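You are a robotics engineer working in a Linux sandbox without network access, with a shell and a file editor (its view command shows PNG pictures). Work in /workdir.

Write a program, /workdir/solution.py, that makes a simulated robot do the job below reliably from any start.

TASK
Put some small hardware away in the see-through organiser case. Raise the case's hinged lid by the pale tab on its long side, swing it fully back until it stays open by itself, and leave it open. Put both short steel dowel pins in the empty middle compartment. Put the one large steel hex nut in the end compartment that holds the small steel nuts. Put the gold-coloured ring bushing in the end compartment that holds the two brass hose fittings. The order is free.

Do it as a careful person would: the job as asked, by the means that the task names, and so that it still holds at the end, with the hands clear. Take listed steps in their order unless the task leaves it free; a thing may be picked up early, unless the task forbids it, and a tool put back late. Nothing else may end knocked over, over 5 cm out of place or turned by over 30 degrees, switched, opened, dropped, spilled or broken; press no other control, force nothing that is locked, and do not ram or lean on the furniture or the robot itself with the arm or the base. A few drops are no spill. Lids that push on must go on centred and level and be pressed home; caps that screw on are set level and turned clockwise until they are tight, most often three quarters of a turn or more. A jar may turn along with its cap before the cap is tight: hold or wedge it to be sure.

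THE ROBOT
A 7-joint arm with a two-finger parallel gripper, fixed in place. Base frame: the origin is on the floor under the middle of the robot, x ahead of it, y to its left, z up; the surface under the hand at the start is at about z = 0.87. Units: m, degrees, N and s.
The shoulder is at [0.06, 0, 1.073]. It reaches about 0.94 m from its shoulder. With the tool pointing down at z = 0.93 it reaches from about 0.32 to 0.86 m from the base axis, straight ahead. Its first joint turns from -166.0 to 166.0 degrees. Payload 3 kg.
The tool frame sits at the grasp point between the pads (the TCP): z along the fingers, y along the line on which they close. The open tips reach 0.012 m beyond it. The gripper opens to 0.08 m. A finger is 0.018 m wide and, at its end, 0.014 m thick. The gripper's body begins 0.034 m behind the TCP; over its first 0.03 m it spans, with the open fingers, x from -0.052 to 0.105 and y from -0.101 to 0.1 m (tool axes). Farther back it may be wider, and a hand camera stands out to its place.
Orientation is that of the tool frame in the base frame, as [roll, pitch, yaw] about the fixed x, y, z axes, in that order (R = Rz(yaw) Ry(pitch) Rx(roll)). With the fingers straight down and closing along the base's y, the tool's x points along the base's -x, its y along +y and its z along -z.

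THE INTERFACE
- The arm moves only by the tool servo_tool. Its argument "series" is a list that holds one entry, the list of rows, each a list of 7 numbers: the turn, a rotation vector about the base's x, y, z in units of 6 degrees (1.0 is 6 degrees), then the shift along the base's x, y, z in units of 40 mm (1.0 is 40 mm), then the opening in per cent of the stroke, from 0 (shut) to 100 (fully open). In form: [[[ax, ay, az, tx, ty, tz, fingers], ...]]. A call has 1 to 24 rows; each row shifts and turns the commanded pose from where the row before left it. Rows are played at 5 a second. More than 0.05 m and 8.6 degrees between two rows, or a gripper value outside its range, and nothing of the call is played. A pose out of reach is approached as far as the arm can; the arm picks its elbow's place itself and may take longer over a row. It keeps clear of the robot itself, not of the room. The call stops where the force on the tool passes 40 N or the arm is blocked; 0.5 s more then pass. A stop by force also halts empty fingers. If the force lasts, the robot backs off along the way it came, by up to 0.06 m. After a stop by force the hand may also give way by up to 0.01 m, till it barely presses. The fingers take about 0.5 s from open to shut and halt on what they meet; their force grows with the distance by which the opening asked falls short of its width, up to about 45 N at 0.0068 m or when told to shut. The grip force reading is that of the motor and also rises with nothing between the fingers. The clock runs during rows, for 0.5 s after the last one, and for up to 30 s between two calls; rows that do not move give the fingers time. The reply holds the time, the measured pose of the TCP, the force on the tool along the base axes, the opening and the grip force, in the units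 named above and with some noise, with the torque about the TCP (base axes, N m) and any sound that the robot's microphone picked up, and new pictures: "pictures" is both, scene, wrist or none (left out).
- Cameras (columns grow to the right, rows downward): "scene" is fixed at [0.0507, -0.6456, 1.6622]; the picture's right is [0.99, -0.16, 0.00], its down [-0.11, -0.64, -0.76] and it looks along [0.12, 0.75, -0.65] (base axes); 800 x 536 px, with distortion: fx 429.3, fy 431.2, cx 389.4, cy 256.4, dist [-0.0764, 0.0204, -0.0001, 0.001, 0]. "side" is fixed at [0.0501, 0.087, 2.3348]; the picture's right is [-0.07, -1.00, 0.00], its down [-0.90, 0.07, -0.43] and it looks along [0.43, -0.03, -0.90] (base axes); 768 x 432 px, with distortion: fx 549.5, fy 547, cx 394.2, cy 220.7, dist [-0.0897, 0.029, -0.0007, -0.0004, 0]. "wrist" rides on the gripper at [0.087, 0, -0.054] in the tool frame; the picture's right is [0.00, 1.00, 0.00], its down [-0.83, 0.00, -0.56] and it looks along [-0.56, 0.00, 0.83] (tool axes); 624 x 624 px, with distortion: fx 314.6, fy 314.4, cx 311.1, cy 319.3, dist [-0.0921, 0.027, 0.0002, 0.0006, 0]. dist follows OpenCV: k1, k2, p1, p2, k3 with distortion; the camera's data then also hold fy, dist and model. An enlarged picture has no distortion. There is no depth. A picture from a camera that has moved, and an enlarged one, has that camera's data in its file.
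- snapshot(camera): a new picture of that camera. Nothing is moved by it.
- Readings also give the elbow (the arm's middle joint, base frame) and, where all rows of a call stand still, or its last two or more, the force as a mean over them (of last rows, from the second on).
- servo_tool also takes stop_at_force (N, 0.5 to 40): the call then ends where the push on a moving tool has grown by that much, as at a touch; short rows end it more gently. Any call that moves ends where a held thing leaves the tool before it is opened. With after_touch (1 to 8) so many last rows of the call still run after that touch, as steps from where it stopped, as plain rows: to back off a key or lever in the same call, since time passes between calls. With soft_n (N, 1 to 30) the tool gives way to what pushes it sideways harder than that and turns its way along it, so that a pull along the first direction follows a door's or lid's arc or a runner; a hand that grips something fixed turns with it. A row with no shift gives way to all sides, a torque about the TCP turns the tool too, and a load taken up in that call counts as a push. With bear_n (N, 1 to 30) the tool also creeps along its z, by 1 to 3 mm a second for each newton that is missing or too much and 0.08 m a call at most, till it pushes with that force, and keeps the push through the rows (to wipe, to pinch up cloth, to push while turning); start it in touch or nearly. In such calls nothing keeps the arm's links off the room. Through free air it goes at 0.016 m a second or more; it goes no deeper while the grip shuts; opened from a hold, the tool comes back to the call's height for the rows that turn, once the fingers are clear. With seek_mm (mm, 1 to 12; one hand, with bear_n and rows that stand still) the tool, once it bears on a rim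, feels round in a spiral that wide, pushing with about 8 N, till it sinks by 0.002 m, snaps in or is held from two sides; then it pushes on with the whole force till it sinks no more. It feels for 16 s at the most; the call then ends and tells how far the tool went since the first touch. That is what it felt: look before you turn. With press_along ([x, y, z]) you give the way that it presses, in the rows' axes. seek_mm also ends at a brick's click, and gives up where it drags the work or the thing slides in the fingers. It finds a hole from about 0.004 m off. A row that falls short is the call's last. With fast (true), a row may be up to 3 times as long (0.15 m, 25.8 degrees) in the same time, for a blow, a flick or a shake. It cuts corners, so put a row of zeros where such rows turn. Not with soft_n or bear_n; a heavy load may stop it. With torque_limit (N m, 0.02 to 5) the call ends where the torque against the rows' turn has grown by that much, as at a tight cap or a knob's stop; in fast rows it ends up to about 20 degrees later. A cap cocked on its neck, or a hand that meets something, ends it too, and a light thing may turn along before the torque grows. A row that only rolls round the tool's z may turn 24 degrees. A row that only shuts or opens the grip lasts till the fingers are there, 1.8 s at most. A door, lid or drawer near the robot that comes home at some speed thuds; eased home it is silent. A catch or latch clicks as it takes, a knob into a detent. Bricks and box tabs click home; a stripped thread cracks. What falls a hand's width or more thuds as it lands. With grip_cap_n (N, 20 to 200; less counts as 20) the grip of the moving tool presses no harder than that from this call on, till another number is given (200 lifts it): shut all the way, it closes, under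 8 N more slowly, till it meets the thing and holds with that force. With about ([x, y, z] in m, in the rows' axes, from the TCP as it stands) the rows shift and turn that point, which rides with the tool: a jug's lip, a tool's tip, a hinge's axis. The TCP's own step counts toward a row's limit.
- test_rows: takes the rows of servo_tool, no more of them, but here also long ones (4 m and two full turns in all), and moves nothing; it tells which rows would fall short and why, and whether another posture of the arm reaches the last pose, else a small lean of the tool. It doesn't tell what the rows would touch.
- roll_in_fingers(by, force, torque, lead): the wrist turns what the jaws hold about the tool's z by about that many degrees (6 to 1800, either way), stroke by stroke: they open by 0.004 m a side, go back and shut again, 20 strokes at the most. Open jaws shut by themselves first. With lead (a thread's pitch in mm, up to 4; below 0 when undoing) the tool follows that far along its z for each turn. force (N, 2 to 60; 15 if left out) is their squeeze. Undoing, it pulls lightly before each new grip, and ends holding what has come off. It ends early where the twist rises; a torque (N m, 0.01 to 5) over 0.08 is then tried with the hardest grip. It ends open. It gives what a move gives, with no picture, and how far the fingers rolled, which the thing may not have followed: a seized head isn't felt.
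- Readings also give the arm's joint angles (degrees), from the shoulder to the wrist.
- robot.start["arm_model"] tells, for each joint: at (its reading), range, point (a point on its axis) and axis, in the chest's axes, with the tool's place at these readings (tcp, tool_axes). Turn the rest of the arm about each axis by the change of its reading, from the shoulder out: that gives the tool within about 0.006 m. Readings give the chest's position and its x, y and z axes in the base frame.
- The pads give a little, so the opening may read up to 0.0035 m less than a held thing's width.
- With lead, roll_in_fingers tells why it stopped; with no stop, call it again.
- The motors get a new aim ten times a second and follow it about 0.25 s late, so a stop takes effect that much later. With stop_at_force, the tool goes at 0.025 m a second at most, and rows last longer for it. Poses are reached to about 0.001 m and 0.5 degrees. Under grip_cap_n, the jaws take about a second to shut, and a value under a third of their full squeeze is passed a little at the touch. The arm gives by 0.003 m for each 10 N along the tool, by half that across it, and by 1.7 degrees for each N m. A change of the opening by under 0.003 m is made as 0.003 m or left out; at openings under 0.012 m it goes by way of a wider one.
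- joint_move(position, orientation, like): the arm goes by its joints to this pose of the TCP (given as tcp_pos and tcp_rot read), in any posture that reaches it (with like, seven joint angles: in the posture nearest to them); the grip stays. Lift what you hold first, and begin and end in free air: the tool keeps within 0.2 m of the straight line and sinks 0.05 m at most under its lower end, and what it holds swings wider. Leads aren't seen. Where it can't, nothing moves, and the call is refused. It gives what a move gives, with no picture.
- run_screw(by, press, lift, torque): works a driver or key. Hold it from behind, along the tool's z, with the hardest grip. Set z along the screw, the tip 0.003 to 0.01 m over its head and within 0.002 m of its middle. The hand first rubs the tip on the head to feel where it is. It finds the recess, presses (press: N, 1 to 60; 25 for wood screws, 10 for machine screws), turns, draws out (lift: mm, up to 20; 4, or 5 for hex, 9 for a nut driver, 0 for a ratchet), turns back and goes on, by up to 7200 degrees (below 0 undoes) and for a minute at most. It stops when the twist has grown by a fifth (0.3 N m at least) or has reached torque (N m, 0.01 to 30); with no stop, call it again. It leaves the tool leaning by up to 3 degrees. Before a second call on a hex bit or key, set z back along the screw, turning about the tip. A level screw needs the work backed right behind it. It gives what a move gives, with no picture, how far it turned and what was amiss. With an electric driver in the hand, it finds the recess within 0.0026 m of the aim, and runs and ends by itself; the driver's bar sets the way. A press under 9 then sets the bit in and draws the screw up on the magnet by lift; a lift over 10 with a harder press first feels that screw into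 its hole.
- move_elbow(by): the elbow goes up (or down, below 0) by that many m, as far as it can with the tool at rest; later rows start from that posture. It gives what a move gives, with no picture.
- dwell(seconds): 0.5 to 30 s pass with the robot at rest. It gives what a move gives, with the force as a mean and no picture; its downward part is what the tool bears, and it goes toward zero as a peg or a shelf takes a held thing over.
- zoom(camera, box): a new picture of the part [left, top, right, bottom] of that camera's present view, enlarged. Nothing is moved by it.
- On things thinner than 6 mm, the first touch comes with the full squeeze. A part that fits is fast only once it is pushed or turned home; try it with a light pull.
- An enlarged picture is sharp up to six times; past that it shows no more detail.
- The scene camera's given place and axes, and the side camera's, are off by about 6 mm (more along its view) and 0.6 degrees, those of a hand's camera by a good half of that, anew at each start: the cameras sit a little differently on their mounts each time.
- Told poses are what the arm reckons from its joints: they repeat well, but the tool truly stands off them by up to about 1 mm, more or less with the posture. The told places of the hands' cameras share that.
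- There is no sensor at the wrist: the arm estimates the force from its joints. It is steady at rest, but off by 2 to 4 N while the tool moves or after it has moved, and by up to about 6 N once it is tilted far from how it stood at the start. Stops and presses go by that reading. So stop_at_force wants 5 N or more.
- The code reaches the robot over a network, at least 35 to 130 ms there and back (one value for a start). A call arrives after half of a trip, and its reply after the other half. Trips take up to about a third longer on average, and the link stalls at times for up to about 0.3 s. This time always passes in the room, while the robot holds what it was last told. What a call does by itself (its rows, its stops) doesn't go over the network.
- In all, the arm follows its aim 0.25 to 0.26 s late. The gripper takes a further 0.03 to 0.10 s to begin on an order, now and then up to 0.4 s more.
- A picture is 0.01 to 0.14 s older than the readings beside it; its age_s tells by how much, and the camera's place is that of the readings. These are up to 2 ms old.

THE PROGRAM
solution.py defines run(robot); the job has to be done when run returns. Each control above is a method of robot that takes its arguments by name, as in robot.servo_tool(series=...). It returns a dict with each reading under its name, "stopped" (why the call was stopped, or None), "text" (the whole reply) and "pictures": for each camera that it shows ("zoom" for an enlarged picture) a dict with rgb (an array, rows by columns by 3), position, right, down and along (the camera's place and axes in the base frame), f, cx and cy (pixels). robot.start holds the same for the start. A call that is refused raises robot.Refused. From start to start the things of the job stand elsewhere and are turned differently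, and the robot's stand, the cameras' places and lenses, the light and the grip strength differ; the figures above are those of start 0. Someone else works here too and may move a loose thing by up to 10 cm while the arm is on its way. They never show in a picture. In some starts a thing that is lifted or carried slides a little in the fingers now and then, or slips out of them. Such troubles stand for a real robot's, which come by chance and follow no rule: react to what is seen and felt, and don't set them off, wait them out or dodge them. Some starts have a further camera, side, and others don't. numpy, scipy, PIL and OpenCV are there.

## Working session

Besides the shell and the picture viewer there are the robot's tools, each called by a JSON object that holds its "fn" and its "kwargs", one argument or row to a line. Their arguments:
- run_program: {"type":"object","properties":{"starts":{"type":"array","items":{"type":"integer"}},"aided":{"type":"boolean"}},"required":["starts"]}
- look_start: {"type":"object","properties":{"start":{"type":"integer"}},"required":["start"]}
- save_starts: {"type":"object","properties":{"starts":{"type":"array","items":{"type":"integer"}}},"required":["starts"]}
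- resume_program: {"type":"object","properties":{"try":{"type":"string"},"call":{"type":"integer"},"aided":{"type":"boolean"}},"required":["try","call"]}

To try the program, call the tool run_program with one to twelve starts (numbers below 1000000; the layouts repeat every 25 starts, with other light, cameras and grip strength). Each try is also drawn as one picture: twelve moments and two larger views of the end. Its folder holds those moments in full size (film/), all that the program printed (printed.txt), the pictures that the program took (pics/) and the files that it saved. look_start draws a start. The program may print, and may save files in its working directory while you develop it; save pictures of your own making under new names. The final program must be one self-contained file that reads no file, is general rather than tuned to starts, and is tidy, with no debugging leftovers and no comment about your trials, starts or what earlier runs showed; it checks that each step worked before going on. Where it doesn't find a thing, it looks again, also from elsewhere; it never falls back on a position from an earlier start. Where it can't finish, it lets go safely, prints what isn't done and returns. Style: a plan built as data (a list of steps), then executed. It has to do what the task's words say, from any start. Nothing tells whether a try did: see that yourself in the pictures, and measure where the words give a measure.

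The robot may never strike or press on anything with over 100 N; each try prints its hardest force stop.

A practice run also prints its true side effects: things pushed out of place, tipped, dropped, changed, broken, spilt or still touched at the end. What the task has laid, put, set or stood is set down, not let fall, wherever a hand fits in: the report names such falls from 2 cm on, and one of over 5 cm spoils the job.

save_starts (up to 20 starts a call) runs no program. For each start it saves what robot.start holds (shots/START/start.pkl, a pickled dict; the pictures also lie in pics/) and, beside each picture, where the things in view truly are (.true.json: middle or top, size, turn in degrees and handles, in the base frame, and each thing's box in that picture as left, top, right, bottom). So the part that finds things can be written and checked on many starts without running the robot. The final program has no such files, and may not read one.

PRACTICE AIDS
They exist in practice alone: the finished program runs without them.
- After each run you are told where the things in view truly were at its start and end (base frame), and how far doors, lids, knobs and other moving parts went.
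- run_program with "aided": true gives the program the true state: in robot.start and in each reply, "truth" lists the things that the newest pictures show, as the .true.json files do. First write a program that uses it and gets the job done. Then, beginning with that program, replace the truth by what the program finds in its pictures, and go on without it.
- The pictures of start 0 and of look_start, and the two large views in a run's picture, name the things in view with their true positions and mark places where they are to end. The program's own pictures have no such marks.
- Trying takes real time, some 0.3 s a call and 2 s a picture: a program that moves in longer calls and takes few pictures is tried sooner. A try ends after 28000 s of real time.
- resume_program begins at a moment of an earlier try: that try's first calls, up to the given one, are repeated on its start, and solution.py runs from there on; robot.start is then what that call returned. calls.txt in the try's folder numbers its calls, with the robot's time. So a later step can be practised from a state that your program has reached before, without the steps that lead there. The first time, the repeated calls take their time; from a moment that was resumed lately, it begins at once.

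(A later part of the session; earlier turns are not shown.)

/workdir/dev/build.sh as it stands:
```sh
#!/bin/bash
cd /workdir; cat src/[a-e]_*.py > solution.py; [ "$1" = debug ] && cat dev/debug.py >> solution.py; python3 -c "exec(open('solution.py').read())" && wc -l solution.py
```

{"fn": "run_program", "kwargs": {
  "starts": [15,16,17,18,19,20,21,22,23,24],
  "aided": false
}}

```text
start 15: the program ran to its end; ended at 335 s after 168 calls; force stops 0; side effects: none; picture: runs/021_start15/film.png
truly, at the start (base frame, m): fitting organiser box lid middle [0.598, -0.01, 0.967], turned to -0.0 degrees (shut 0.0, open 150.0); dowel pin middle [0.66, 0.433, 0.876], turned 131.0 degrees; fitting organiser box middle compartment top [0.6, -0.01, 0.873], turned -90.0 degrees; dowel pin middle [0.704, 0.618, 0.876], turned 159.0 degrees; hex nut middle [0.523, 0.558, 0.875], turned -167.0 degrees; fitting organiser box left compartment top [0.6, 0.106, 0.873], turned -90.0 degrees; bronze bushing middle [0.394, 0.349, 0.882], turned 162.0 degrees
truly, at the end (base frame, m): fitting organiser box lid middle [0.81, -0.01, 1.038], turned to 142.8 degrees (shut 0.0, open 150.0); dowel pin middle [0.601, -0.036, 0.879], turned 90.0 degrees; fitting organiser box middle compartment top [0.601, -0.01, 0.873], turned -90.0 degrees; dowel pin middle [0.582, 0.01, 0.879], turned -89.0 degrees; hex nut middle [0.6, 0.084, 0.878], turned 150.0 degrees; fitting organiser box left compartment top [0.601, 0.107, 0.873], turned -90.0 degrees; bronze bushing middle [0.6, -0.103, 0.885], turned 25.0 degrees; fitting organiser box right compartment top [0.601, -0.127, 0.873], turned -90.0 degrees; fitting organiser box middle [0.601, -0.01, 0.917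], turned -90.0 degrees; hose fitting middle [0.507, -0.092, 0.891], turned -83.0 degrees; hose fitting middle [0.507, -0.126, 0.891], turned -89.0 degrees; hex nut middle [0.506, 0.092, 0.876], turned -93.0 degrees; hex nut middle [0.505, 0.119, 0.876], turned -86.0 degrees; hex nut middle [0.506, 0.148, 0.876], turned -83.0 degrees; steel parallel middle [0.922, 0.152, 1.268], turned -89.0 degrees; quick-change holder middle [0.93, -0.181, 1.293], turned -91.0 degrees
truly, parts that move: fitting organiser box lid turns from 0 (shut) to 150 (open) degrees: -0 at the start, -0 to 143 on the way, 142.8 at the end
All is put away.

start 16: the program ran to its end; ended at 306 s after 159 calls; force stops 0; side effects: none; picture: runs/021_start16/film.png
truly, at the start (base frame, m): fitting organiser box lid middle [0.548, -0.11, 0.967], turned to -0.0 degrees (shut 0.0, open 150.0); dowel pin middle [0.508, 0.264, 0.876], turned -88.0 degrees; fitting organiser box middle compartment top [0.55, -0.11, 0.873], turned -90.0 degrees; dowel pin middle [0.598, 0.518, 0.876], turned 102.0 degrees; hex nut middle [0.444, 0.335, 0.875], turned 60.0 degrees; fitting organiser box left compartment top [0.55, 0.007, 0.873], turned -90.0 degrees; bronze bushing middle [0.593, 0.317, 0.882], turned 72.0 degrees; steel parallel middle [0.872, 0.052, 1.268], turned -89.0 degrees
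truly, at the end (base frame, m): fitting organiser box lid middle [0.76, -0.11, 1.038], turned to 142.8 degrees (shut 0.0, open 150.0); dowel pin middle [0.551, -0.086, 0.879], turned 180.0 degrees; fitting organiser box middle compartment top [0.551, -0.11, 0.873], turned -90.0 degrees; dowel pin middle [0.551, -0.136, 0.879], turned 90.0 degrees; hex nut middle [0.552, -0.015, 0.878], turned 90.0 degrees; fitting organiser box left compartment top [0.551, 0.007, 0.873], turned -90.0 degrees; bronze bushing middle [0.55, -0.247, 0.885], turned 32.0 degrees; fitting organiser box right compartment top [0.551, -0.226, 0.873], turned -90.0 degrees; fitting organiser box middle [0.551, -0.11, 0.917], turned -90.0 degrees; hose fitting middle [0.457, -0.191, 0.891], turned -84.0 degrees; hose fitting middle [0.457, -0.225, 0.891], turned -89.0 degrees; hex nut middle [0.456, -0.008, 0.876], turned -93.0 degrees; hex nut middle [0.455, 0.02, 0.876], turned -86.0 degrees; hex nut middle [0.456, 0.049, 0.876], turned -83.0 degrees; steel parallel middle [0.872, 0.052, 1.268], turned -89.0 degrees; quick-change holder middle [0.88, -0.28, 1.293], turned -91.0 degrees
truly, parts that move: fitting organiser box lid turns from 0 (shut) to 150 (open) degrees: -0 at the start, -0 to 142.8 on the way, 142.8 at the end; red tool cabinet top drawer slides from 0 (shut) to 344 (open) mm: 0 at the start, 0 to 0 on the way, 0 at the end
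All is put away.

start 17: the program ran to its end; ended at 319 s after 163 calls; force stops 0; side effects: none; picture: runs/021_start17/film.png
truly, at the start (base frame, m): fitting organiser box lid middle [0.394, 0.38, 0.967], turned to -0.0 degrees (shut 0.0, open 150.0); dowel pin middle [0.043, 0.602, 0.876], turned 4.0 degrees; dowel pin middle [0.021, 0.855, 0.876], turned 76.0 degrees; hex nut middle [0.206, 0.515, 0.875], turned 129.0 degrees; fitting organiser box left compartment top [0.313, 0.464, 0.873], turned -45.0 degrees; bronze bushing middle [0.138, 0.699, 0.882], turned -54.0 degrees; fitting organiser box right compartment top [0.478, 0.299, 0.873], turned -45.0 degrees
truly, at the end (base frame, m): fitting organiser box lid middle [0.544, 0.53, 1.038], turned to 142.9 degrees (shut 0.0, open 150.0); dowel pin middle [0.374, 0.402, 0.879], turned -45.0 degrees; fitting organiser box middle compartment top [0.396, 0.383, 0.873], turned -45.0 degrees; dowel pin middle [0.409, 0.369, 0.879], turned -44.0 degrees; hex nut middle [0.33, 0.447, 0.878], turned 135.0 degrees; fitting organiser box left compartment top [0.314, 0.465, 0.873], turned -45.0 degrees; bronze bushing middle [0.494, 0.284, 0.885], turned -69.0 degrees; fitting organiser box right compartment top [0.479, 0.3, 0.873], turned -45.0 degrees; fitting organiser box middle [0.396, 0.383, 0.917], turned -45.0 degrees; hose fitting middle [0.387, 0.258, 0.891], turned -38.0 degrees; hose fitting middle [0.412, 0.235, 0.891], turned -44.0 degrees; hex nut middle [0.257, 0.387, 0.876], turned -48.0 degrees; hex nut middle [0.237, 0.406, 0.876], turned -41.0 degrees; hex nut middle [0.217, 0.427, 0.876], turned -37.0 degrees; steel parallel middle [0.509, 0.724, 1.268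], turned -44.0 degrees; quick-change holder middle [0.75, 0.495, 1.293], turned -46.0 degrees
truly, parts that move: fitting organiser box lid turns from 0 (shut) to 150 (open) degrees: -0 at the start, -0 to 143 on the way, 142.9 at the end; red tool cabinet top drawer slides from 0 (shut) to 344 (open) mm: 0 at the start, 0 to 0 on the way, 0 at the end
All is put away.

start 18: the program ran to its end; ended at 325 s after 165 calls; force stops 0; side effects: none; picture: runs/021_start18/film.png
truly, at the start (base frame, m): fitting organiser box lid middle [0.5, 0.345, 0.967], turned to -0.0 degrees (shut 0.0, open 150.0); dowel pin middle [0.114, 0.573, 0.876], turned 63.0 degrees; dowel pin middle [0.105, 0.676, 0.876], turned 35.0 degrees; hex nut middle [0.317, 0.518, 0.875], turned -147.0 degrees; fitting organiser box left compartment top [0.419, 0.429, 0.873], turned -45.0 degrees; bronze bushing middle [0.218, 0.379, 0.882], turned 82.0 degrees; fitting organiser box right compartment top [0.584, 0.264, 0.873], turned -45.0 degrees
truly, at the end (base frame, m): fitting organiser box lid middle [0.65, 0.495, 1.038], turned to 142.9 degrees (shut 0.0, open 150.0); dowel pin middle [0.521, 0.328, 0.879], turned 135.0 degrees; fitting organiser box middle compartment top [0.502, 0.347, 0.873], turned -45.0 degrees; dowel pin middle [0.484, 0.363, 0.879], turned -46.0 degrees; hex nut middle [0.436, 0.412, 0.878], turned 175.0 degrees; fitting organiser box left compartment top [0.42, 0.43, 0.873], turned -45.0 degrees; bronze bushing middle [0.57, 0.279, 0.885], turned -15.0 degrees; fitting organiser box right compartment top [0.585, 0.265, 0.873], turned -45.0 degrees; fitting organiser box middle [0.502, 0.347, 0.917], turned -45.0 degrees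; hose fitting middle [0.494, 0.223, 0.891], turned -38.0 degrees; hose fitting middle [0.518, 0.199, 0.891], turned -44.0 degrees; hex nut middle [0.363, 0.352, 0.876], turned -48.0 degrees; hex nut middle [0.343, 0.37, 0.876], turned -40.0 degrees; hex nut middle [0.323, 0.391, 0.876], turned -37.0 degrees; steel parallel middle [0.615, 0.689, 1.268], turned -44.0 degrees; quick-change holder middle [0.856, 0.459, 1.293], turned -46.0 degrees
truly, parts that move: fitting organiser box lid turns from 0 (shut) to 150 (open) degrees: -0 at the start, -0 to 142.9 on the way, 142.9 at the end
All is put away.

start 19: the program ran to its end; ended at 355 s after 173 calls; force stops 0; side effects: none; picture: runs/021_start19/film.png
truly, at the start (base frame, m): fitting organiser box lid middle [0.345, -0.43, 0.967], turned to -0.0 degrees (shut 0.0, open 150.0); dowel pin middle [0.627, 0.07, 0.876], turned -90.0 degrees; fitting organiser box middle compartment top [0.346, -0.431, 0.873], turned -135.0 degrees; dowel pin middle [0.748, 0.153, 0.876], turned 88.0 degrees; hex nut middle [0.677, -0.176, 0.875], turned -86.0 degrees; fitting organiser box left compartment top [0.429, -0.349, 0.873], turned -135.0 degrees; bronze bushing middle [0.465, -0.181, 0.882], turned 13.0 degrees; fitting organiser box right compartment top [0.264, -0.514, 0.873], turned -135.0 degrees; steel parallel middle [0.689, -0.544, 1.268], turned -134.0 degrees; plastic case middle [0.857, -0.447, 1.282], turned -134.0 degrees
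truly, at the end (base frame, m): fitting organiser box lid middle [0.495, -0.58, 1.038], turned to 142.8 degrees (shut 0.0, open 150.0); dowel pin middle [0.327, -0.449, 0.879], turned -135.0 degrees; fitting organiser box middle compartment top [0.348, -0.432, 0.873], turned -135.0 degrees; dowel pin middle [0.365, -0.413, 0.879], turned -135.0 degrees; hex nut middle [0.415, -0.364, 0.878], turned -75.0 degrees; fitting organiser box left compartment top [0.431, -0.35, 0.873], turned -135.0 degrees; bronze bushing middle [0.251, -0.526, 0.885], turned -46.0 degrees; fitting organiser box right compartment top [0.265, -0.514, 0.873], turned -135.0 degrees; fitting organiser box middle [0.348, -0.432, 0.917], turned -135.0 degrees; hose fitting middle [0.223, -0.423, 0.891], turned -129.0 degrees; hose fitting middle [0.2, -0.447, 0.891], turned -134.0 degrees; hex nut middle [0.353, -0.293, 0.876], turned -138.0 degrees; hex nut middle [0.371, -0.273, 0.876], turned -131.0 degrees; hex nut middle [0.392, -0.253, 0.876], turned -128.0 degrees; steel parallel middle [0.689, -0.544, 1.268], turned -134.0 degrees; quick-change holder middle [0.459, -0.785, 1.293], turned -136.0 degrees
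truly, parts that move: fitting organiser box lid turns from 0 (shut) to 150 (open) degrees: -0 at the start, -0 to 142.8 on the way, 142.8 at the end
All is put away.

start 20: the program ran to its end; ended at 309 s after 161 calls; force stops 0; side effects: none; picture: runs/021_start20/film.png
truly, at the start (base frame, m): fitting organiser box lid middle [0.5, 0.345, 0.967], turned to -0.0 degrees (shut 0.0, open 150.0); dowel pin middle [0.163, 0.506, 0.876], turned 64.0 degrees; dowel pin middle [0.199, 0.702, 0.876], turned 54.0 degrees; hex nut middle [0.094, 0.487, 0.875], turned 41.0 degrees; fitting organiser box left compartment top [0.419, 0.429, 0.873], turned -45.0 degrees; bronze bushing middle [0.207, 0.404, 0.882], turned -33.0 degrees; fitting organiser box right compartment top [0.584, 0.264, 0.873], turned -45.0 degrees
truly, at the end (base frame, m): fitting organiser box lid middle [0.651, 0.495, 1.038], turned to 142.8 degrees (shut 0.0, open 150.0); dowel pin middle [0.482, 0.367, 0.879], turned -44.0 degrees; fitting organiser box middle compartment top [0.502, 0.348, 0.873], turned -45.0 degrees; dowel pin middle [0.522, 0.327, 0.879], turned 135.0 degrees; hex nut middle [0.435, 0.414, 0.878], turned -44.0 degrees; fitting organiser box left compartment top [0.42, 0.431, 0.873], turned -45.0 degrees; bronze bushing middle [0.567, 0.281, 0.885], turned -120.0 degrees; fitting organiser box right compartment top [0.585, 0.265, 0.873], turned -45.0 degrees; fitting organiser box middle [0.502, 0.348, 0.917], turned -45.0 degrees; hose fitting middle [0.493, 0.223, 0.891], turned -39.0 degrees; hose fitting middle [0.518, 0.2, 0.891], turned -44.0 degrees; hex nut middle [0.363, 0.353, 0.876], turned -48.0 degrees; hex nut middle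 [0.343, 0.371, 0.876], turned -41.0 degrees; hex nut middle [0.323, 0.392, 0.876], turned -38.0 degrees; steel parallel middle [0.615, 0.689, 1.268], turned -44.0 degrees; quick-change holder middle [0.856, 0.459, 1.293], turned -46.0 degrees
truly, parts that move: fitting organiser box lid turns from 0 (shut) to 150 (open) degrees: -0 at the start, -0 to 142.8 on the way, 142.8 at the end
All is put away.

start 21: the program ran to its end; ended at 551 s after 297 calls; force stops 0; side effects: none; picture: runs/021_start21/film.png
truly, at the start (base frame, m): fitting organiser box lid middle [0.5, 0.415, 0.967], turned to -0.0 degrees (shut 0.0, open 150.0); dowel pin middle [-0.016, 0.665, 0.876], turned 131.0 degrees; dowel pin middle [0.145, 0.916, 0.876], turned 165.0 degrees; hex nut middle [-0.002, 0.739, 0.875], turned 171.0 degrees; fitting organiser box left compartment top [0.42, 0.5, 0.873], turned -45.0 degrees; bronze bushing middle [0.255, 0.521, 0.882], turned -113.0 degrees; fitting organiser box right compartment top [0.585, 0.335, 0.873], turned -45.0 degrees
truly, at the end (base frame, m): fitting organiser box lid middle [0.65, 0.566, 1.038], turned to 142.8 degrees (shut 0.0, open 150.0); dowel pin middle [0.521, 0.396, 0.879], turned 135.0 degrees; fitting organiser box middle compartment top [0.503, 0.418, 0.873], turned -45.0 degrees; dowel pin middle [0.145, 0.916, 0.876], turned 165.0 degrees; hex nut middle [0.435, 0.486, 0.878], turned 75.0 degrees; fitting organiser box left compartment top [0.42, 0.5, 0.873], turned -45.0 degrees; bronze bushing middle [0.566, 0.357, 0.885], turned -167.0 degrees; fitting organiser box right compartment top [0.585, 0.335, 0.873], turned -45.0 degrees; fitting organiser box middle [0.503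, 0.418, 0.917], turned -45.0 degrees; hose fitting middle [0.494, 0.293, 0.891], turned -38.0 degrees; hose fitting middle [0.518, 0.27, 0.891], turned -44.0 degrees; hex nut middle [0.364, 0.422, 0.876], turned -48.0 degrees; hex nut middle [0.343, 0.441, 0.876], turned -40.0 degrees; hex nut middle [0.323, 0.462, 0.876], turned -37.0 degrees; steel parallel middle [0.615, 0.76, 1.268], turned -44.0 degrees; quick-change holder middle [0.856, 0.53, 1.293], turned -46.0 degrees
truly, parts that move: fitting organiser box lid turns from 0 (shut) to 150 (open) degrees: -0 at the start, -0 to 142.9 on the way, 142.8 at the end
put the other pin in the middle compartment: no dowel pin is to be seen where the hand can get at it
Not done: put the other pin in the middle compartment

start 22: the program ran to its end; ended at 142 s after 130 calls; force stops 0; side effects: none; picture: runs/021_start22/film.png
truly, at the start (base frame, m): fitting organiser box lid middle [0.465, 0.309, 0.967], turned to -0.0 degrees (shut 0.0, open 150.0); dowel pin middle [0.1, 0.424, 0.876], turned 14.0 degrees; fitting organiser box middle compartment top [0.467, 0.311, 0.873], turned -45.0 degrees; dowel pin middle [-0.018, 0.646, 0.876], turned 148.0 degrees; hex nut middle [0.064, 0.66, 0.875], turned 94.0 degrees; fitting organiser box left compartment top [0.384, 0.394, 0.873], turned -45.0 degrees; bronze bushing middle [0.27, 0.212, 0.882], turned -137.0 degrees; fitting organiser box right compartment top [0.549, 0.229, 0.873], turned -45.0 degrees
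truly, at the end (base frame, m): fitting organiser box lid middle [0.614, 0.459, 1.037], turned to 142.9 degrees (shut 0.0, open 150.0); dowel pin middle [0.1, 0.424, 0.876], turned 14.0 degrees; fitting organiser box middle compartment top [0.467, 0.312, 0.873], turned -45.0 degrees; dowel pin middle [-0.018, 0.646, 0.876], turned 148.0 degrees; hex nut middle [0.064, 0.66, 0.875], turned 94.0 degrees; fitting organiser box left compartment top [0.384, 0.394, 0.873], turned -45.0 degrees; bronze bushing middle [0.27, 0.212, 0.882], turned -137.0 degrees; fitting organiser box right compartment top [0.549, 0.229, 0.873], turned -45.0 degrees
truly, parts that move: fitting organiser box lid turns from 0 (shut) to 150 (open) degrees: -0 at the start, -0 to 142.9 on the way, 142.9 at the end
ose fittings: it found no way there; nothing moved
put the large nut with the small nuts: it found no way there; nothing moved
put the large nut with the small nuts: it found no way there; nothing moved
put the large nut with the small nuts: it found no way there; nothing moved
put the large nut with the small nuts: it found no way there; nothing moved
put the large nut with the small nuts: it found no way there; nothing moved
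put the large nut with the small nuts: it found no way there; nothing moved
put the large nut with the small nuts: it found no way there; nothing moved
put the large nut with the small nuts: it found no way there; nothing moved
put the large nut with the small nuts: it found no way there; nothing moved
put a pin in the middle compartment: it found no way there; nothing moved
put a pin in the middle compartment: it found no way there; nothing moved
put a pin in the middle compartment: it found no way there; nothing moved
put a pin in the middle compartment: it found no way there; nothing moved
put a pin in the middle compartment: it found no way there; nothing moved
put a pin in the middle compartment: it found no way there; nothing moved
put a pin in the middle compartment: it found no way there; nothing moved
put a pin in the middle compartment: it found no way there; nothing moved
put a pin in the middle compartment: it found no way there; nothing moved
put the other pin in the middle compartment: it found no way there; nothing moved
put the other pin in the middle compartment: it found no way there; nothing moved
put the other pin in the middle compartment: it found no way there; nothing moved
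put the other pin in the middle compartment: it found no way there; nothing moved
put the other pin in the middle compartment: it found no way there; nothing moved
put the other pin in the middle compartment: it found no way there; nothing moved
put the other pin in the middle compartment: it found no way there; nothing moved
put the other pin in the middle compartment: it found no way there; nothing moved
put the other pin in the middle compartment: it found no way there; nothing moved
leave the lid open: it found no way there; nothing moved
leave the lid open: it found no way there; nothing moved
leave the lid open: it found no way there; nothing moved
Not done: put the bushing with the hose fittings; put the large nut with the small nuts; put a pin in the middle compartment; put the other pin in the middle compartment; leave the lid open

start 23: the program ran to its end; ended at 322 s after 162 calls; force stops 0; side effects: none; picture: runs/021_start23/film.png
truly, at the start (base frame, m): fitting organiser box lid middle [0.548, -0.11, 0.967], turned to -0.0 degrees (shut 0.0, open 150.0); dowel pin middle [0.435, 0.257, 0.876], turned 14.0 degrees; fitting organiser box middle compartment top [0.55, -0.11, 0.873], turned -90.0 degrees; dowel pin middle [0.671, 0.595, 0.876], turned 35.0 degrees; hex nut middle [0.613, 0.323, 0.875], turned -136.0 degrees; fitting organiser box left compartment top [0.55, 0.007, 0.873], turned -90.0 degrees; bronze bushing middle [0.574, 0.365, 0.882], turned -3.0 degrees; fitting organiser box right compartment top [0.55, -0.227, 0.873], turned -90.0 degrees
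truly, at the end (base frame, m): fitting organiser box lid middle [0.76, -0.11, 1.038], turned to 142.8 degrees (shut 0.0, open 150.0); dowel pin middle [0.551, -0.083, 0.879], turned -90.0 degrees; fitting organiser box middle compartment top [0.551, -0.11, 0.873], turned -90.0 degrees; dowel pin middle [0.551, -0.13, 0.879], turned -90.0 degrees; hex nut middle [0.551, -0.015, 0.878], turned -90.0 degrees; fitting organiser box left compartment top [0.552, 0.007, 0.873], turned -90.0 degrees; bronze bushing middle [0.55, -0.248, 0.885], turned -44.0 degrees; fitting organiser box right compartment top [0.551, -0.226, 0.873], turned -90.0 degrees; fitting organiser box middle [0.551, -0.11, 0.917], turned -90.0 degrees; hose fitting middle [0.457, -0.191, 0.891], turned -84.0 degrees; hose fitting middle [0.458, -0.225, 0.891], turned -89.0 degrees; hex nut middle [0.456, -0.008, 0.876], turned -93.0 degrees; hex nut middle [0.455, 0.019, 0.876], turned -86.0 degrees; hex nut middle [0.456, 0.048, 0.876], turned -83.0 degrees; steel parallel middle [0.872, 0.052, 1.268], turned -89.0 degrees; quick-change holder middle [0.88, -0.28, 1.293], turned -91.0 degrees
truly, parts that move: fitting organiser box lid turns from 0 (shut) to 150 (open) degrees: -0 at the start, -0 to 142.8 on the way, 142.8 at the end
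All is put away.

start 24: the program ran to its end; ended at 489 s after 254 calls; force stops 0; side effects: none; picture: runs/021_start24/film.png
truly, at the start (base frame, m): fitting organiser box lid middle [0.168, -0.536, 0.967], turned to -0.0 degrees (shut 0.0, open 150.0); dowel pin middle [0.306, -0.111, 0.876], turned -61.0 degrees; fitting organiser box middle compartment top [0.17, -0.537, 0.873], turned -135.0 degrees; dowel pin middle [0.839, -0.105, 0.876], turned -38.0 degrees; hex nut middle [0.386, -0.266, 0.875], turned -140.0 degrees; fitting organiser box left compartment top [0.252, -0.455, 0.873], turned -135.0 degrees; bronze bushing middle [0.228, -0.183, 0.882], turned 179.0 degrees; steel parallel middle [0.512, -0.651, 1.268], turned -134.0 degrees; plastic case middle [0.68, -0.553, 1.282], turned -134.0 degrees; vee block middle [0.749, -0.428, 1.285], turned -135.0 degrees
truly, at the end (base frame, m): fitting organiser box lid middle [0.318, -0.686, 1.038], turned to 142.8 degrees (shut 0.0, open 150.0); dowel pin middle [0.186, -0.521, 0.879], turned -135.0 degrees; fitting organiser box middle compartment top [0.17, -0.538, 0.873], turned -135.0 degrees; dowel pin middle [0.153, -0.554, 0.879], turned -136.0 degrees; hex nut middle [0.237, -0.471, 0.878], turned 165.0 degrees; fitting organiser box left compartment top [0.253, -0.456, 0.873], turned -135.0 degrees; bronze bushing middle [0.101, -0.607, 0.885], turned 99.0 degrees; fitting organiser box right compartment top [0.088, -0.621, 0.873], turned -135.0 degrees; fitting organiser box middle [0.17, -0.538, 0.917], turned -135.0 degrees; hose fitting middle [0.046, -0.53, 0.891], turned -128.0 degrees; hose fitting middle [0.023, -0.554, 0.891], turned -134.0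 degrees; hex nut middle [0.175, -0.399, 0.876], turned -138.0 degrees; hex nut middle [0.193, -0.379, 0.876], turned -130.0 degrees; hex nut middle [0.214, -0.359, 0.876], turned -127.0 degrees; steel parallel middle [0.512, -0.651, 1.268], turned -134.0 degrees; quick-change holder middle [0.283, -0.891, 1.293], turned -136.0 degrees
truly, parts that move: fitting organiser box lid turns from 0 (shut) to 150 (open) degrees: -0 at the start, -0 to 142.8 on the way, 142.8 at the end
All is put away.
```

```bash
cd /workdir; ls runs/021_start22 runs/021_start22/pics | head -60; head -5 runs/021_start22/printed.txt; sed -n 1,75p runs/021_start22/calls.txt | cut -c1-200
```

```text
runs/021_start22:
calls.txt
film
film.png
pics
printed.txt
solution.py

runs/021_start22/pics:
000_scene.json
000_scene.png
000_side.json
000_side.png
000_wrist.json
000_wrist.png
002_wrist.json
002_wrist.png
005_wrist.json
005_wrist.png
008_wrist.json
008_wrist.png
010_wrist.json
010_wrist.png
013_wrist.json
013_wrist.png
016_wrist.json
016_wrist.png
019_wrist.json
019_wrist.png
024_wrist.json
024_wrist.png
027_wrist.json
027_wrist.png
038_wrist.json
038_wrist.png
040_wrist.json
040_wrist.png
042_wrist.json
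042_wrist.png
045_wrist.json
045_wrist.png
046_zoom.json
046_zoom.png
048_zoom.json
048_zoom.png
049_zoom.json
049_zoom.png
050_zoom.json
050_zoom.png
051_zoom.json
051_zoom.png
053_zoom.json
053_zoom.png
054_zoom.json
054_zoom.png
055_zoom.json
055_zoom.png
058_wrist.json
058_wrist.png
059_zoom.json
put the bushing with the hose fittings: it found no way there; nothing moved
put the bushing with the hose fittings: it found no way there; nothing moved
put the bushing with the hose fittings: it found no way there; nothing moved
put the bushing with the hose fittings: it found no way there; nothing moved
put the bushing with the hose fittings: it found no way there; nothing moved
1 2.0 s servo_tool
2 2.8 s servo_tool
3 6.2 s servo_tool
4 7.0 s servo_tool
5 11.7 s servo_tool
6 12.5 s servo_tool
7 16.3 s servo_tool
8 17.1 s servo_tool
9 21.0 s servo_tool
10 21.8 s servo_tool
11 24.0 s servo_tool
12 24.8 s servo_tool
13 29.7 s servo_tool
14 30.5 s servo_tool
15 31.0 s test_rows
16 31.8 s servo_tool
17 37.0 s servo_tool
18 37.8 s servo_tool
19 44.9 s servo_tool
20 45.7 s servo_tool
21 47.5 s servo_tool
22 52.9 s servo_tool
23 57.1 s servo_tool
24 59.2 s dwell
25 61.2 s servo_tool
26 62.4 s servo_tool
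27 66.4 s servo_tool
28 67.2 s servo_tool
29 69.2 s servo_tool
30 70.0 s servo_tool
31 71.4 s servo_tool
32 72.2 s servo_tool
33 76.0 s servo_tool
34 76.8 s servo_tool
35 77.4 s zoom
36 79.0 s zoom
37 80.3 s zoom
38 81.8 s zoom
39 83.4 s zoom
40 85.0 s zoom
41 86.3 s zoom
42 87.9 s zoom
43 94.1 s servo_tool
44 94.9 s servo_tool
45 95.4 s zoom
46 96.9 s zoom
47 98.3 s zoom
48 99.8 s zoom
49 101.3 s zoom
50 102.7 s zoom
51 104.2 s zoom
52 105.6 s zoom
53 107.7 s servo_tool
54 108.5 s servo_tool
55 109.5 s servo_tool
56 110.4 s servo_tool
57 111.3 s servo_tool
58 112.2 s servo_tool
59 113.1 s servo_tool
60 114.0 s servo_tool
61 114.9 s servo_tool
62 115.8 s servo_tool
63 116.7 s servo_tool
64 117.6 s servo_tool
65 118.5 s servo_tool
66 119.4 s servo_tool
67 120.3 s servo_tool
68 121.2 s servo_tool
69 122.1 s servo_tool
70 123.0 s servo_tool
71 123.9 s servo_tool
72 124.8 s servo_tool
73 125.7 s servo_tool
74 126.6 s servo_tool
75 127.5 s servo_tool
```

View /workdir/runs/021_start22/film.png

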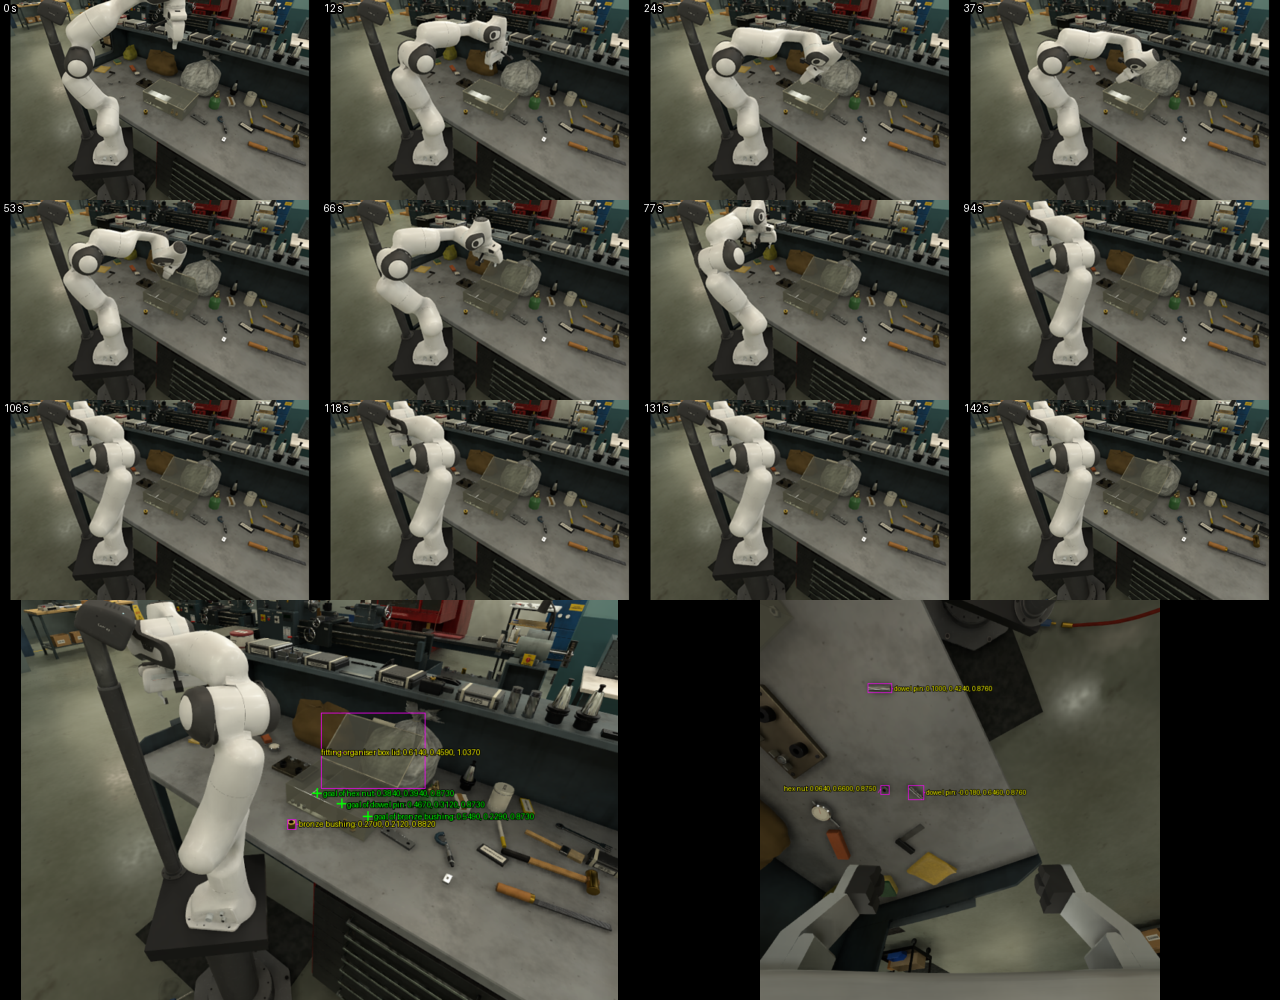

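View /workdir/runs/021_start21/film.png

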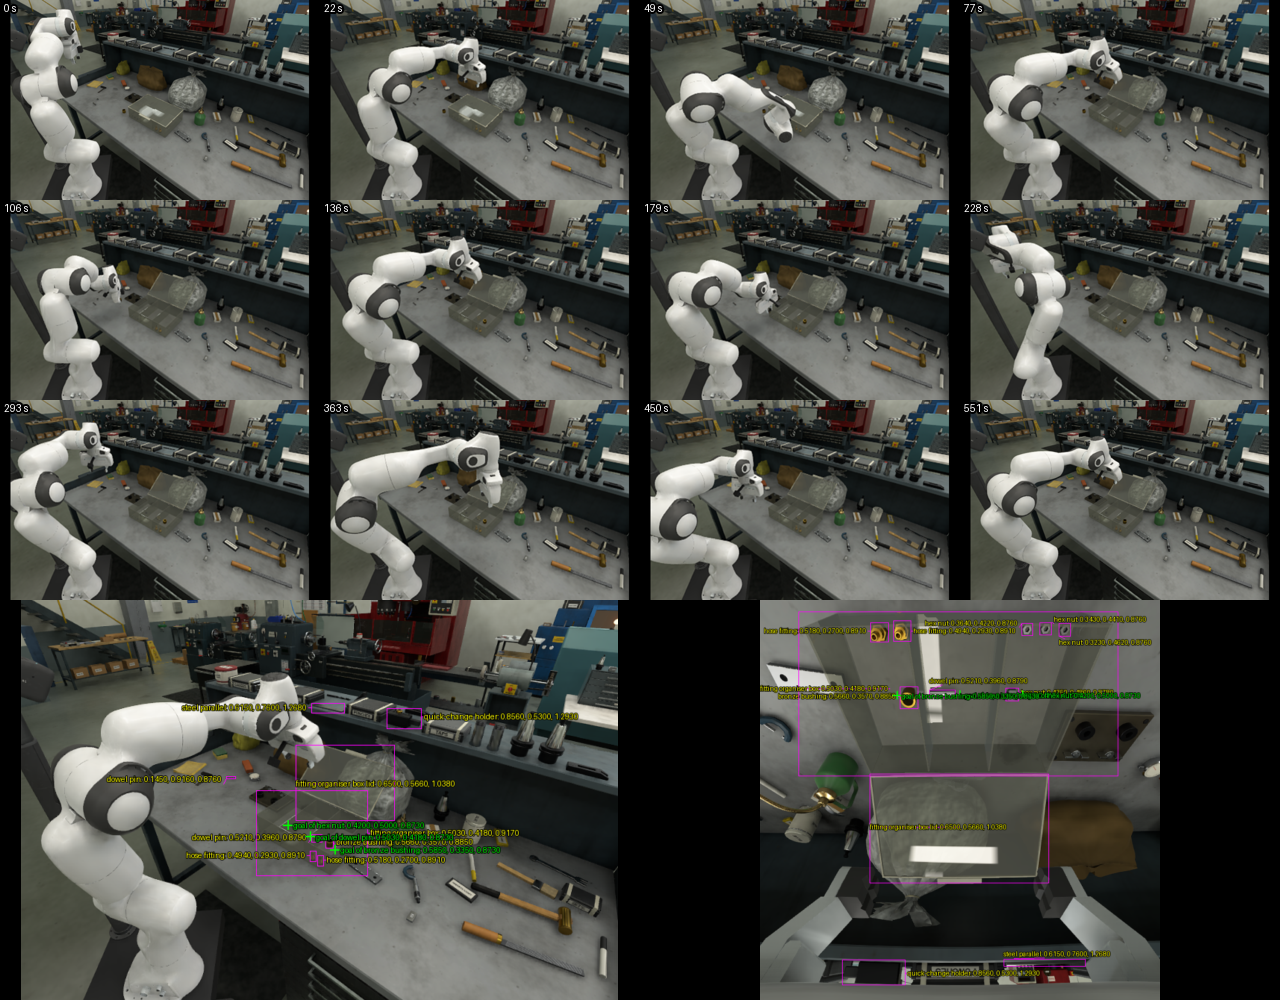

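```bash
cd /workdir; cat dev/debug.py; echo ------; cat dev/kin.py; echo ------; cat dev/faults.py
```

```text
# ---- development only
import pickle as _pk
_LOG=[]; _Q=[]; _R={}; _print=print; _out=[]
def print(*a):
    _out.append(' '.join(map(str,a)))
    if not str(a[0]).startswith('   '): _print(*a)
def _f(a): return np.array2string(np.asarray(a,float),precision=3,suppress_small=True)
def _truth(): return _R['arm'].reading.get('truth',[])
def _wrap(cls,name,after):
    old=getattr(cls,name) if cls else globals()[name]
    def new(*a,**k):
        r=old(*a,**k); after(r,*a,**k); return r
    if cls: setattr(cls,name,new)
    else: globals()[name]=new
def _g(r,P,*a):
    print('   guess',_f(P.spot[:2]),'d%.2f'%np.linalg.norm(P.eye-P.spot),[(g.kind.name[:3],int(g.lying),round(float(g.match),2)) for g in r[:3]],r and (_f(r[0].foot[:2]),round(r[0].yaw)))
_wrap(Patch,'guesses',_g)
_wrap(Arm,'__init__',lambda r,a,robot:_R.update(arm=a))
_wrap(None,'search_case',lambda r,v:print('   search %.2f'%r[0],_f(r[1].foot),'%.1f'%r[1].yaw))
_wrap(None,'follow_case',lambda r,v,c:print('   follow',r and (_f(c.local(r.foot)*1000),'%.1f'%(r.yaw-c.yaw),'lid %.1f'%r.lid,'share %.2f'%rim_share(v,r))))
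_wrap(None,'brass_seen',lambda r,v,c,l:print('   brass',l,'%.3f'%r))
_wrap(None,'rank_grasps',lambda r,p,v,c:print('   grasps',len(r),'at',_f(c.local(p.foot)[:2]),'r %.2f'%radius(p.foot),[('spin %.0f lean %.0f open %.3f w %.3f str %.3f'%(g.pose.spin,g.pose.lean,g.opening,g.width,g.pose.stretch)) for g in r[:1]]))
_wrap(None,'fit_case',lambda r,v,*a:len(v)>1 and print('   case',_f(r.foot),'%.2f'%r.yaw,'mount',_f(v[0].mount*1000),_f([rim_share(x,r) for x in v]),'%.2f'%tab_contrast(v[1],r)))
_wrap(Arm,'ease_down',lambda r,a,p:print('   ease',r,'err',_f((a.pose.place-p.place)*1000),'F',a.reading['force'],'t',a.reading['clock']))
_wrap(Job,'confirm_case',lambda r,j:print('   tab share %.2f'%rim_share(View(j.arm.reading['pictures']['wrist'],j.arm.mount,j.arm.gap),j.case)))
_wrap(Arm,'grip',lambda r,a,o:print('   grip %.3f -> %.4f'%(o,a.gap),a.reading['grip_force']) if o==0 else 0)
def _play(r,a,rows,**k):
    if (r and 'as much as was asked' not in r) or 'reach' in a.reading['text']: print('   PLAY',r,'|',a.reading['text'][:160].replace('\n',' '),'q',a.reading['joint angles'])
    q=a.reading['joint angles']; _Q.append([a.reading['clock'],bearing(a.pose.place)]+list(q)+list(a.reading['elbow']))
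    if 'sound' in a.reading and a.reading['sound']: print('   SOUND',a.reading['sound'],a.reading['clock'])
_wrap(Arm,'play',_play)
_run=run
def run(robot):
    class Spy:
        def __getattr__(s,n): return getattr(robot,n)
        def zoom(s,**k): _R['zoom']=robot.zoom(**k); return _R['zoom']
        def joint_move(s,**k):
            print('   UNTWIST',_R['arm'].reading['joint angles']); return robot.joint_move(**k)
        def test_rows(s,**k):
            r=robot.test_rows(**k)
            if 'would fall short' in r or 'said' not in _R: print('   test',len(k['series'][0]),r['text'][:200]); _R['said']=1
            return r
    oe=Arm.enlarge
    def enl(a,view,spot):
        P=oe(a,view,spot); _LOG.append(dict(spot=spot,mount=a.mount.copy(),gap=a.gap,eye=P.eye,pic=_R['zoom']['pictures']['zoom'],truth=_R['zoom'].get('truth'))); return P
    Arm.enlarge=enl
    try: _run(Spy())
    finally:
        print('   clock',_R['arm'].reading['clock']); _pk.dump(_LOG,open('zooms.pkl','wb')); np.savetxt('joints.txt',_Q,fmt='%.2f'); open('debug.txt','w').write('\n'.join(_out)+'\n')
------
import numpy as np, pickle
from scipy.spatial.transform import Rotation as Rot
def rotm(a,t):
    K=np.array([[0,-a[2],a[1]],[a[2],0,-a[0]],[-a[1],a[0],0]]); return np.eye(3)+np.sin(t)*K+(1-np.cos(t))*K@K
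class Kin:
    def __init__(s,start):
        m=start['arm_model']; s.at=np.radians(m['at']); s.lo,s.hi=np.radians(m['range']).T
        c=np.array(start['chest position'])
        s.pt=np.array(m['point'])+c; s.ax=np.array(m['axis']); s.ax/=np.linalg.norm(s.ax,axis=1)[:,None]
        s.tcp=np.array(m['tcp'])+c; s.R0=np.array(m['tool_axes']).T
    def fk(s,q):
        R=np.eye(3);t=np.zeros(3);P=[];A=[]
        for i in range(7):
            P.append(R@s.pt[i]+t);A.append(R@s.ax[i])
            Ri=rotm(s.ax[i],q[i]-s.at[i]); t=t+R@(s.pt[i]-Ri@s.pt[i]); R=R@Ri
        return R@s.tcp+t,R@s.R0,np.array(P),np.array(A)
    def ik(s,p,Q,q,it=60,null=0.3):
        q=q.copy(); mid=(s.lo+s.hi)/2; half=(s.hi-s.lo)/2
        for k in range(it):
            x,R,P,A=s.fk(q)
            e=np.r_[p-x,0.3*Rot.from_matrix(Q@R.T).as_rotvec()]
            J=np.vstack([np.cross(A,x-P).T,0.3*A.T])
            Ji=J.T@np.linalg.inv(J@J.T+1e-4*np.eye(6))
            g=-null*((q-mid)/half)**5*(k<it-8)
            dq=Ji@e+(np.eye(7)-Ji@J)@g
            dq*=min(1,0.25/np.abs(dq).max()) if np.abs(dq).max()>0 else 1
            q=np.clip(q+dq,s.lo,s.hi)
        return q,np.linalg.norm(e)
------


# ---- development only: staged drops (kind, phase, share of the path, lean before letting go, height)
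_carry=Job.carry
def _fcarry(self,path):
    phase='lift' if self.arm.pose.place[2]<BENCH_Z+0.05 else 'bring'
    for f in FAULTS:
        if self.held and f[0] is self.held[0].kind and f[1]==phase:
            FAULTS.remove(f); rows=self.arm.rows(path,0.03,7.0)
            self.arm.play(rows[:max(1,int(len(rows)*f[2]))])
            if len(f)>3:
                p=self.arm.pose; q=replace(p,lean=p.lean+f[3]); self.arm.play(self.arm.rows(swing(p,q)+[replace(q,place=at_height(q.place,BENCH_Z+f[4]))],0.03,7.0))
            print('STAGED DROP',f[0].name,f[1:],_f(self.arm.pose.place),_f(self.case.local(self.arm.pose.place)))
            self.arm.grip(self.arm.gap+0.01)
            if len(f)>3: self.arm.play(self.arm.rows([q,p],0.03,7.0))
            self.arm.grip(0)
            self.mind_grip()
    return _carry(self,path)
Job.carry=_fcarry


# ---- development only: shifted beliefs, as if things had been moved
_choose=Job.choose; _open=Job.open_lid; _berth=Job.berth
def _fchoose(self,kind,target):
    part,grasp=_choose(self,kind,target)
    for f in SHIFTS:
        if f[0] is kind:
            SHIFTS.remove(f); d=np.r_[f[1],0]; print('STAGED SHIFT',kind.name,f[1])
            return replace(part,foot=part.foot+d),replace(grasp,pose=grasp.pose.moved(d))
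    return part,grasp
def _shift_case(self,tag):
    for f in SHIFTS:
        if f[0]==tag:
            SHIFTS.remove(f); print('STAGED SHIFT case',f); self.case=replace(self.case,foot=self.case.point(*f[1],0),yaw=self.case.yaw+f[2]); return
def _fopen(self): _shift_case(self,'open'); return _open(self)
def _fberth(self,left): _shift_case(self,'berth '+self.held[0].kind.name); return _berth(self,left)
Job.choose=_fchoose; Job.berth=_fberth
PLAN=[replace(s,act=_fopen) if s.act is _open else s for s in PLAN]
```

```bash
cd /workdir; cp solution.py /tmp/solution_v020.py; dev/build.sh debug
```

```text
1301 solution.py
```

{"fn": "run_program", "kwargs": {
  "starts": [21,22,24],
  "aided": true
}}

```text
start 21: the program ran to its end; ended at 554 s after 305 calls; force stops 0; side effects: none; picture: runs/022_start21/film.png
truly, at the start (base frame, m): fitting organiser box lid middle [0.5, 0.415, 0.967], turned to -0.0 degrees (shut 0.0, open 150.0); dowel pin middle [-0.016, 0.665, 0.876], turned 131.0 degrees; dowel pin middle [0.145, 0.916, 0.876], turned 165.0 degrees; hex nut middle [-0.002, 0.739, 0.875], turned 171.0 degrees; fitting organiser box left compartment top [0.42, 0.5, 0.873], turned -45.0 degrees; bronze bushing middle [0.255, 0.521, 0.882], turned -113.0 degrees; fitting organiser box right compartment top [0.585, 0.335, 0.873], turned -45.0 degrees
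truly, at the end (base frame, m): fitting organiser box lid middle [0.65, 0.565, 1.037], turned to 142.9 degrees (shut 0.0, open 150.0); dowel pin middle [0.522, 0.398, 0.879], turned 135.0 degrees; fitting organiser box middle compartment top [0.502, 0.418, 0.873], turned -45.0 degrees; dowel pin middle [0.145, 0.916, 0.876], turned 165.0 degrees; hex nut middle [0.437, 0.483, 0.878], turned 135.0 degrees; fitting organiser box left compartment top [0.42, 0.501, 0.873], turned -45.0 degrees; bronze bushing middle [0.566, 0.357, 0.885], turned -161.0 degrees; fitting organiser box right compartment top [0.584, 0.335, 0.873], turned -45.0 degrees; fitting organiser box middle [0.502, 0.418, 0.917], turned -45.0 degrees; hose fitting middle [0.493, 0.294, 0.891], turned -38.0 degrees; hose fitting middle [0.517, 0.27, 0.891], turned -44.0 degrees; hex nut middle [0.363, 0.423, 0.876], turned -48.0 degrees; hex nut middle [0.343, 0.441, 0.876], turned -41.0 degrees; hex nut middle [0.323, 0.462, 0.876], turned -38.0 degrees; steel parallel middle [0.615, 0.76, 1.268], turned -44.0 degrees; quick-change holder middle [0.856, 0.53, 1.293], turned -46.0 degrees
truly, parts that move: fitting organiser box lid turns from 0 (shut) to 150 (open) degrees: -0 at the start, -0 to 142.9 on the way, 142.9 at the end
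put the other pin in the middle compartment: no dowel pin is to be seen where the hand can get at it
Not done: put the other pin in the middle compartment

start 22: the program ran to its end; ended at 143 s after 130 calls; force stops 0; side effects: none; picture: runs/022_start22/film.png
truly, at the start (base frame, m): fitting organiser box lid middle [0.465, 0.309, 0.967], turned to -0.0 degrees (shut 0.0, open 150.0); dowel pin middle [0.1, 0.424, 0.876], turned 14.0 degrees; fitting organiser box middle compartment top [0.467, 0.311, 0.873], turned -45.0 degrees; dowel pin middle [-0.018, 0.646, 0.876], turned 148.0 degrees; hex nut middle [0.064, 0.66, 0.875], turned 94.0 degrees; fitting organiser box left compartment top [0.384, 0.394, 0.873], turned -45.0 degrees; bronze bushing middle [0.27, 0.212, 0.882], turned -137.0 degrees; fitting organiser box right compartment top [0.549, 0.229, 0.873], turned -45.0 degrees
truly, at the end (base frame, m): fitting organiser box lid middle [0.615, 0.46, 1.038], turned to 142.8 degrees (shut 0.0, open 150.0); dowel pin middle [0.1, 0.424, 0.876], turned 14.0 degrees; fitting organiser box middle compartment top [0.467, 0.312, 0.873], turned -45.0 degrees; dowel pin middle [-0.018, 0.646, 0.876], turned 148.0 degrees; hex nut middle [0.064, 0.66, 0.875], turned 94.0 degrees; bronze bushing middle [0.27, 0.212, 0.882], turned -137.0 degrees; fitting organiser box right compartment top [0.549, 0.229, 0.873], turned -45.0 degrees
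truly, parts that move: fitting organiser box lid turns from 0 (shut) to 150 (open) degrees: -0 at the start, -0 to 142.8 on the way, 142.8 at the end
ose fittings: it found no way there; nothing moved
put the large nut with the small nuts: it found no way there; nothing moved
put the large nut with the small nuts: it found no way there; nothing moved
put the large nut with the small nuts: it found no way there; nothing moved
put the large nut with the small nuts: it found no way there; nothing moved
put the large nut with the small nuts: it found no way there; nothing moved
put the large nut with the small nuts: it found no way there; nothing moved
put the large nut with the small nuts: it found no way there; nothing moved
put the large nut with the small nuts: it found no way there; nothing moved
put the large nut with the small nuts: it found no way there; nothing moved
put a pin in the middle compartment: it found no way there; nothing moved
put a pin in the middle compartment: it found no way there; nothing moved
put a pin in the middle compartment: it found no way there; nothing moved
put a pin in the middle compartment: it found no way there; nothing moved
put a pin in the middle compartment: it found no way there; nothing moved
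put a pin in the middle compartment: it found no way there; nothing moved
put a pin in the middle compartment: it found no way there; nothing moved
put a pin in the middle compartment: it found no way there; nothing moved
put a pin in the middle compartment: it found no way there; nothing moved
put the other pin in the middle compartment: it found no way there; nothing moved
put the other pin in the middle compartment: it found no way there; nothing moved
put the other pin in the middle compartment: it found no way there; nothing moved
put the other pin in the middle compartment: it found no way there; nothing moved
put the other pin in the middle compartment: it found no way there; nothing moved
put the other pin in the middle compartment: it found no way there; nothing moved
put the other pin in the middle compartment: it found no way there; nothing moved
put the other pin in the middle compartment: it found no way there; nothing moved
put the other pin in the middle compartment: it found no way there; nothing moved
leave the lid open: it found no way there; nothing moved
leave the lid open: it found no way there; nothing moved
leave the lid open: it found no way there; nothing moved
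Not done: put the bushing with the hose fittings; put the large nut with the small nuts; put a pin in the middle compartment; put the other pin in the middle compartment; leave the lid open

start 24: the program ran to its end; ended at 478 s after 254 calls; force stops 0; side effects: none; picture: runs/022_start24/film.png
truly, at the start (base frame, m): fitting organiser box lid middle [0.168, -0.536, 0.967], turned to -0.0 degrees (shut 0.0, open 150.0); dowel pin middle [0.306, -0.111, 0.876], turned -61.0 degrees; fitting organiser box middle compartment top [0.17, -0.537, 0.873], turned -135.0 degrees; dowel pin middle [0.839, -0.105, 0.876], turned -38.0 degrees; hex nut middle [0.386, -0.266, 0.875], turned -140.0 degrees; fitting organiser box left compartment top [0.252, -0.455, 0.873], turned -135.0 degrees; bronze bushing middle [0.228, -0.183, 0.882], turned 179.0 degrees; steel parallel middle [0.512, -0.651, 1.268], turned -134.0 degrees; plastic case middle [0.68, -0.553, 1.282], turned -134.0 degrees; vee block middle [0.749, -0.428, 1.285], turned -135.0 degrees
truly, at the end (base frame, m): fitting organiser box lid middle [0.318, -0.686, 1.038], turned to 142.9 degrees (shut 0.0, open 150.0); dowel pin middle [0.186, -0.522, 0.879], turned -135.0 degrees; fitting organiser box middle compartment top [0.17, -0.538, 0.873], turned -135.0 degrees; dowel pin middle [0.153, -0.555, 0.879], turned -136.0 degrees; hex nut middle [0.237, -0.47, 0.878], turned 165.0 degrees; fitting organiser box left compartment top [0.253, -0.455, 0.873], turned -135.0 degrees; bronze bushing middle [0.102, -0.606, 0.885], turned 93.0 degrees; fitting organiser box right compartment top [0.088, -0.62, 0.873], turned -135.0 degrees; fitting organiser box middle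 [0.17, -0.538, 0.917], turned -135.0 degrees; hose fitting middle [0.046, -0.529, 0.891], turned -128.0 degrees; hose fitting middle [0.023, -0.553, 0.891], turned -134.0 degrees; hex nut middle [0.175, -0.399, 0.876], turned -138.0 degrees; hex nut middle [0.194, -0.379, 0.876], turned -131.0 degrees; hex nut middle [0.215, -0.359, 0.876], turned -128.0 degrees; steel parallel middle [0.512, -0.651, 1.268], turned -134.0 degrees; quick-change holder middle [0.283, -0.891, 1.293], turned -136.0 degrees
truly, parts that move: fitting organiser box lid turns from 0 (shut) to 150 (open) degrees: -0 at the start, -0 to 142.9 on the way, 142.9 at the end
All is put away.
```

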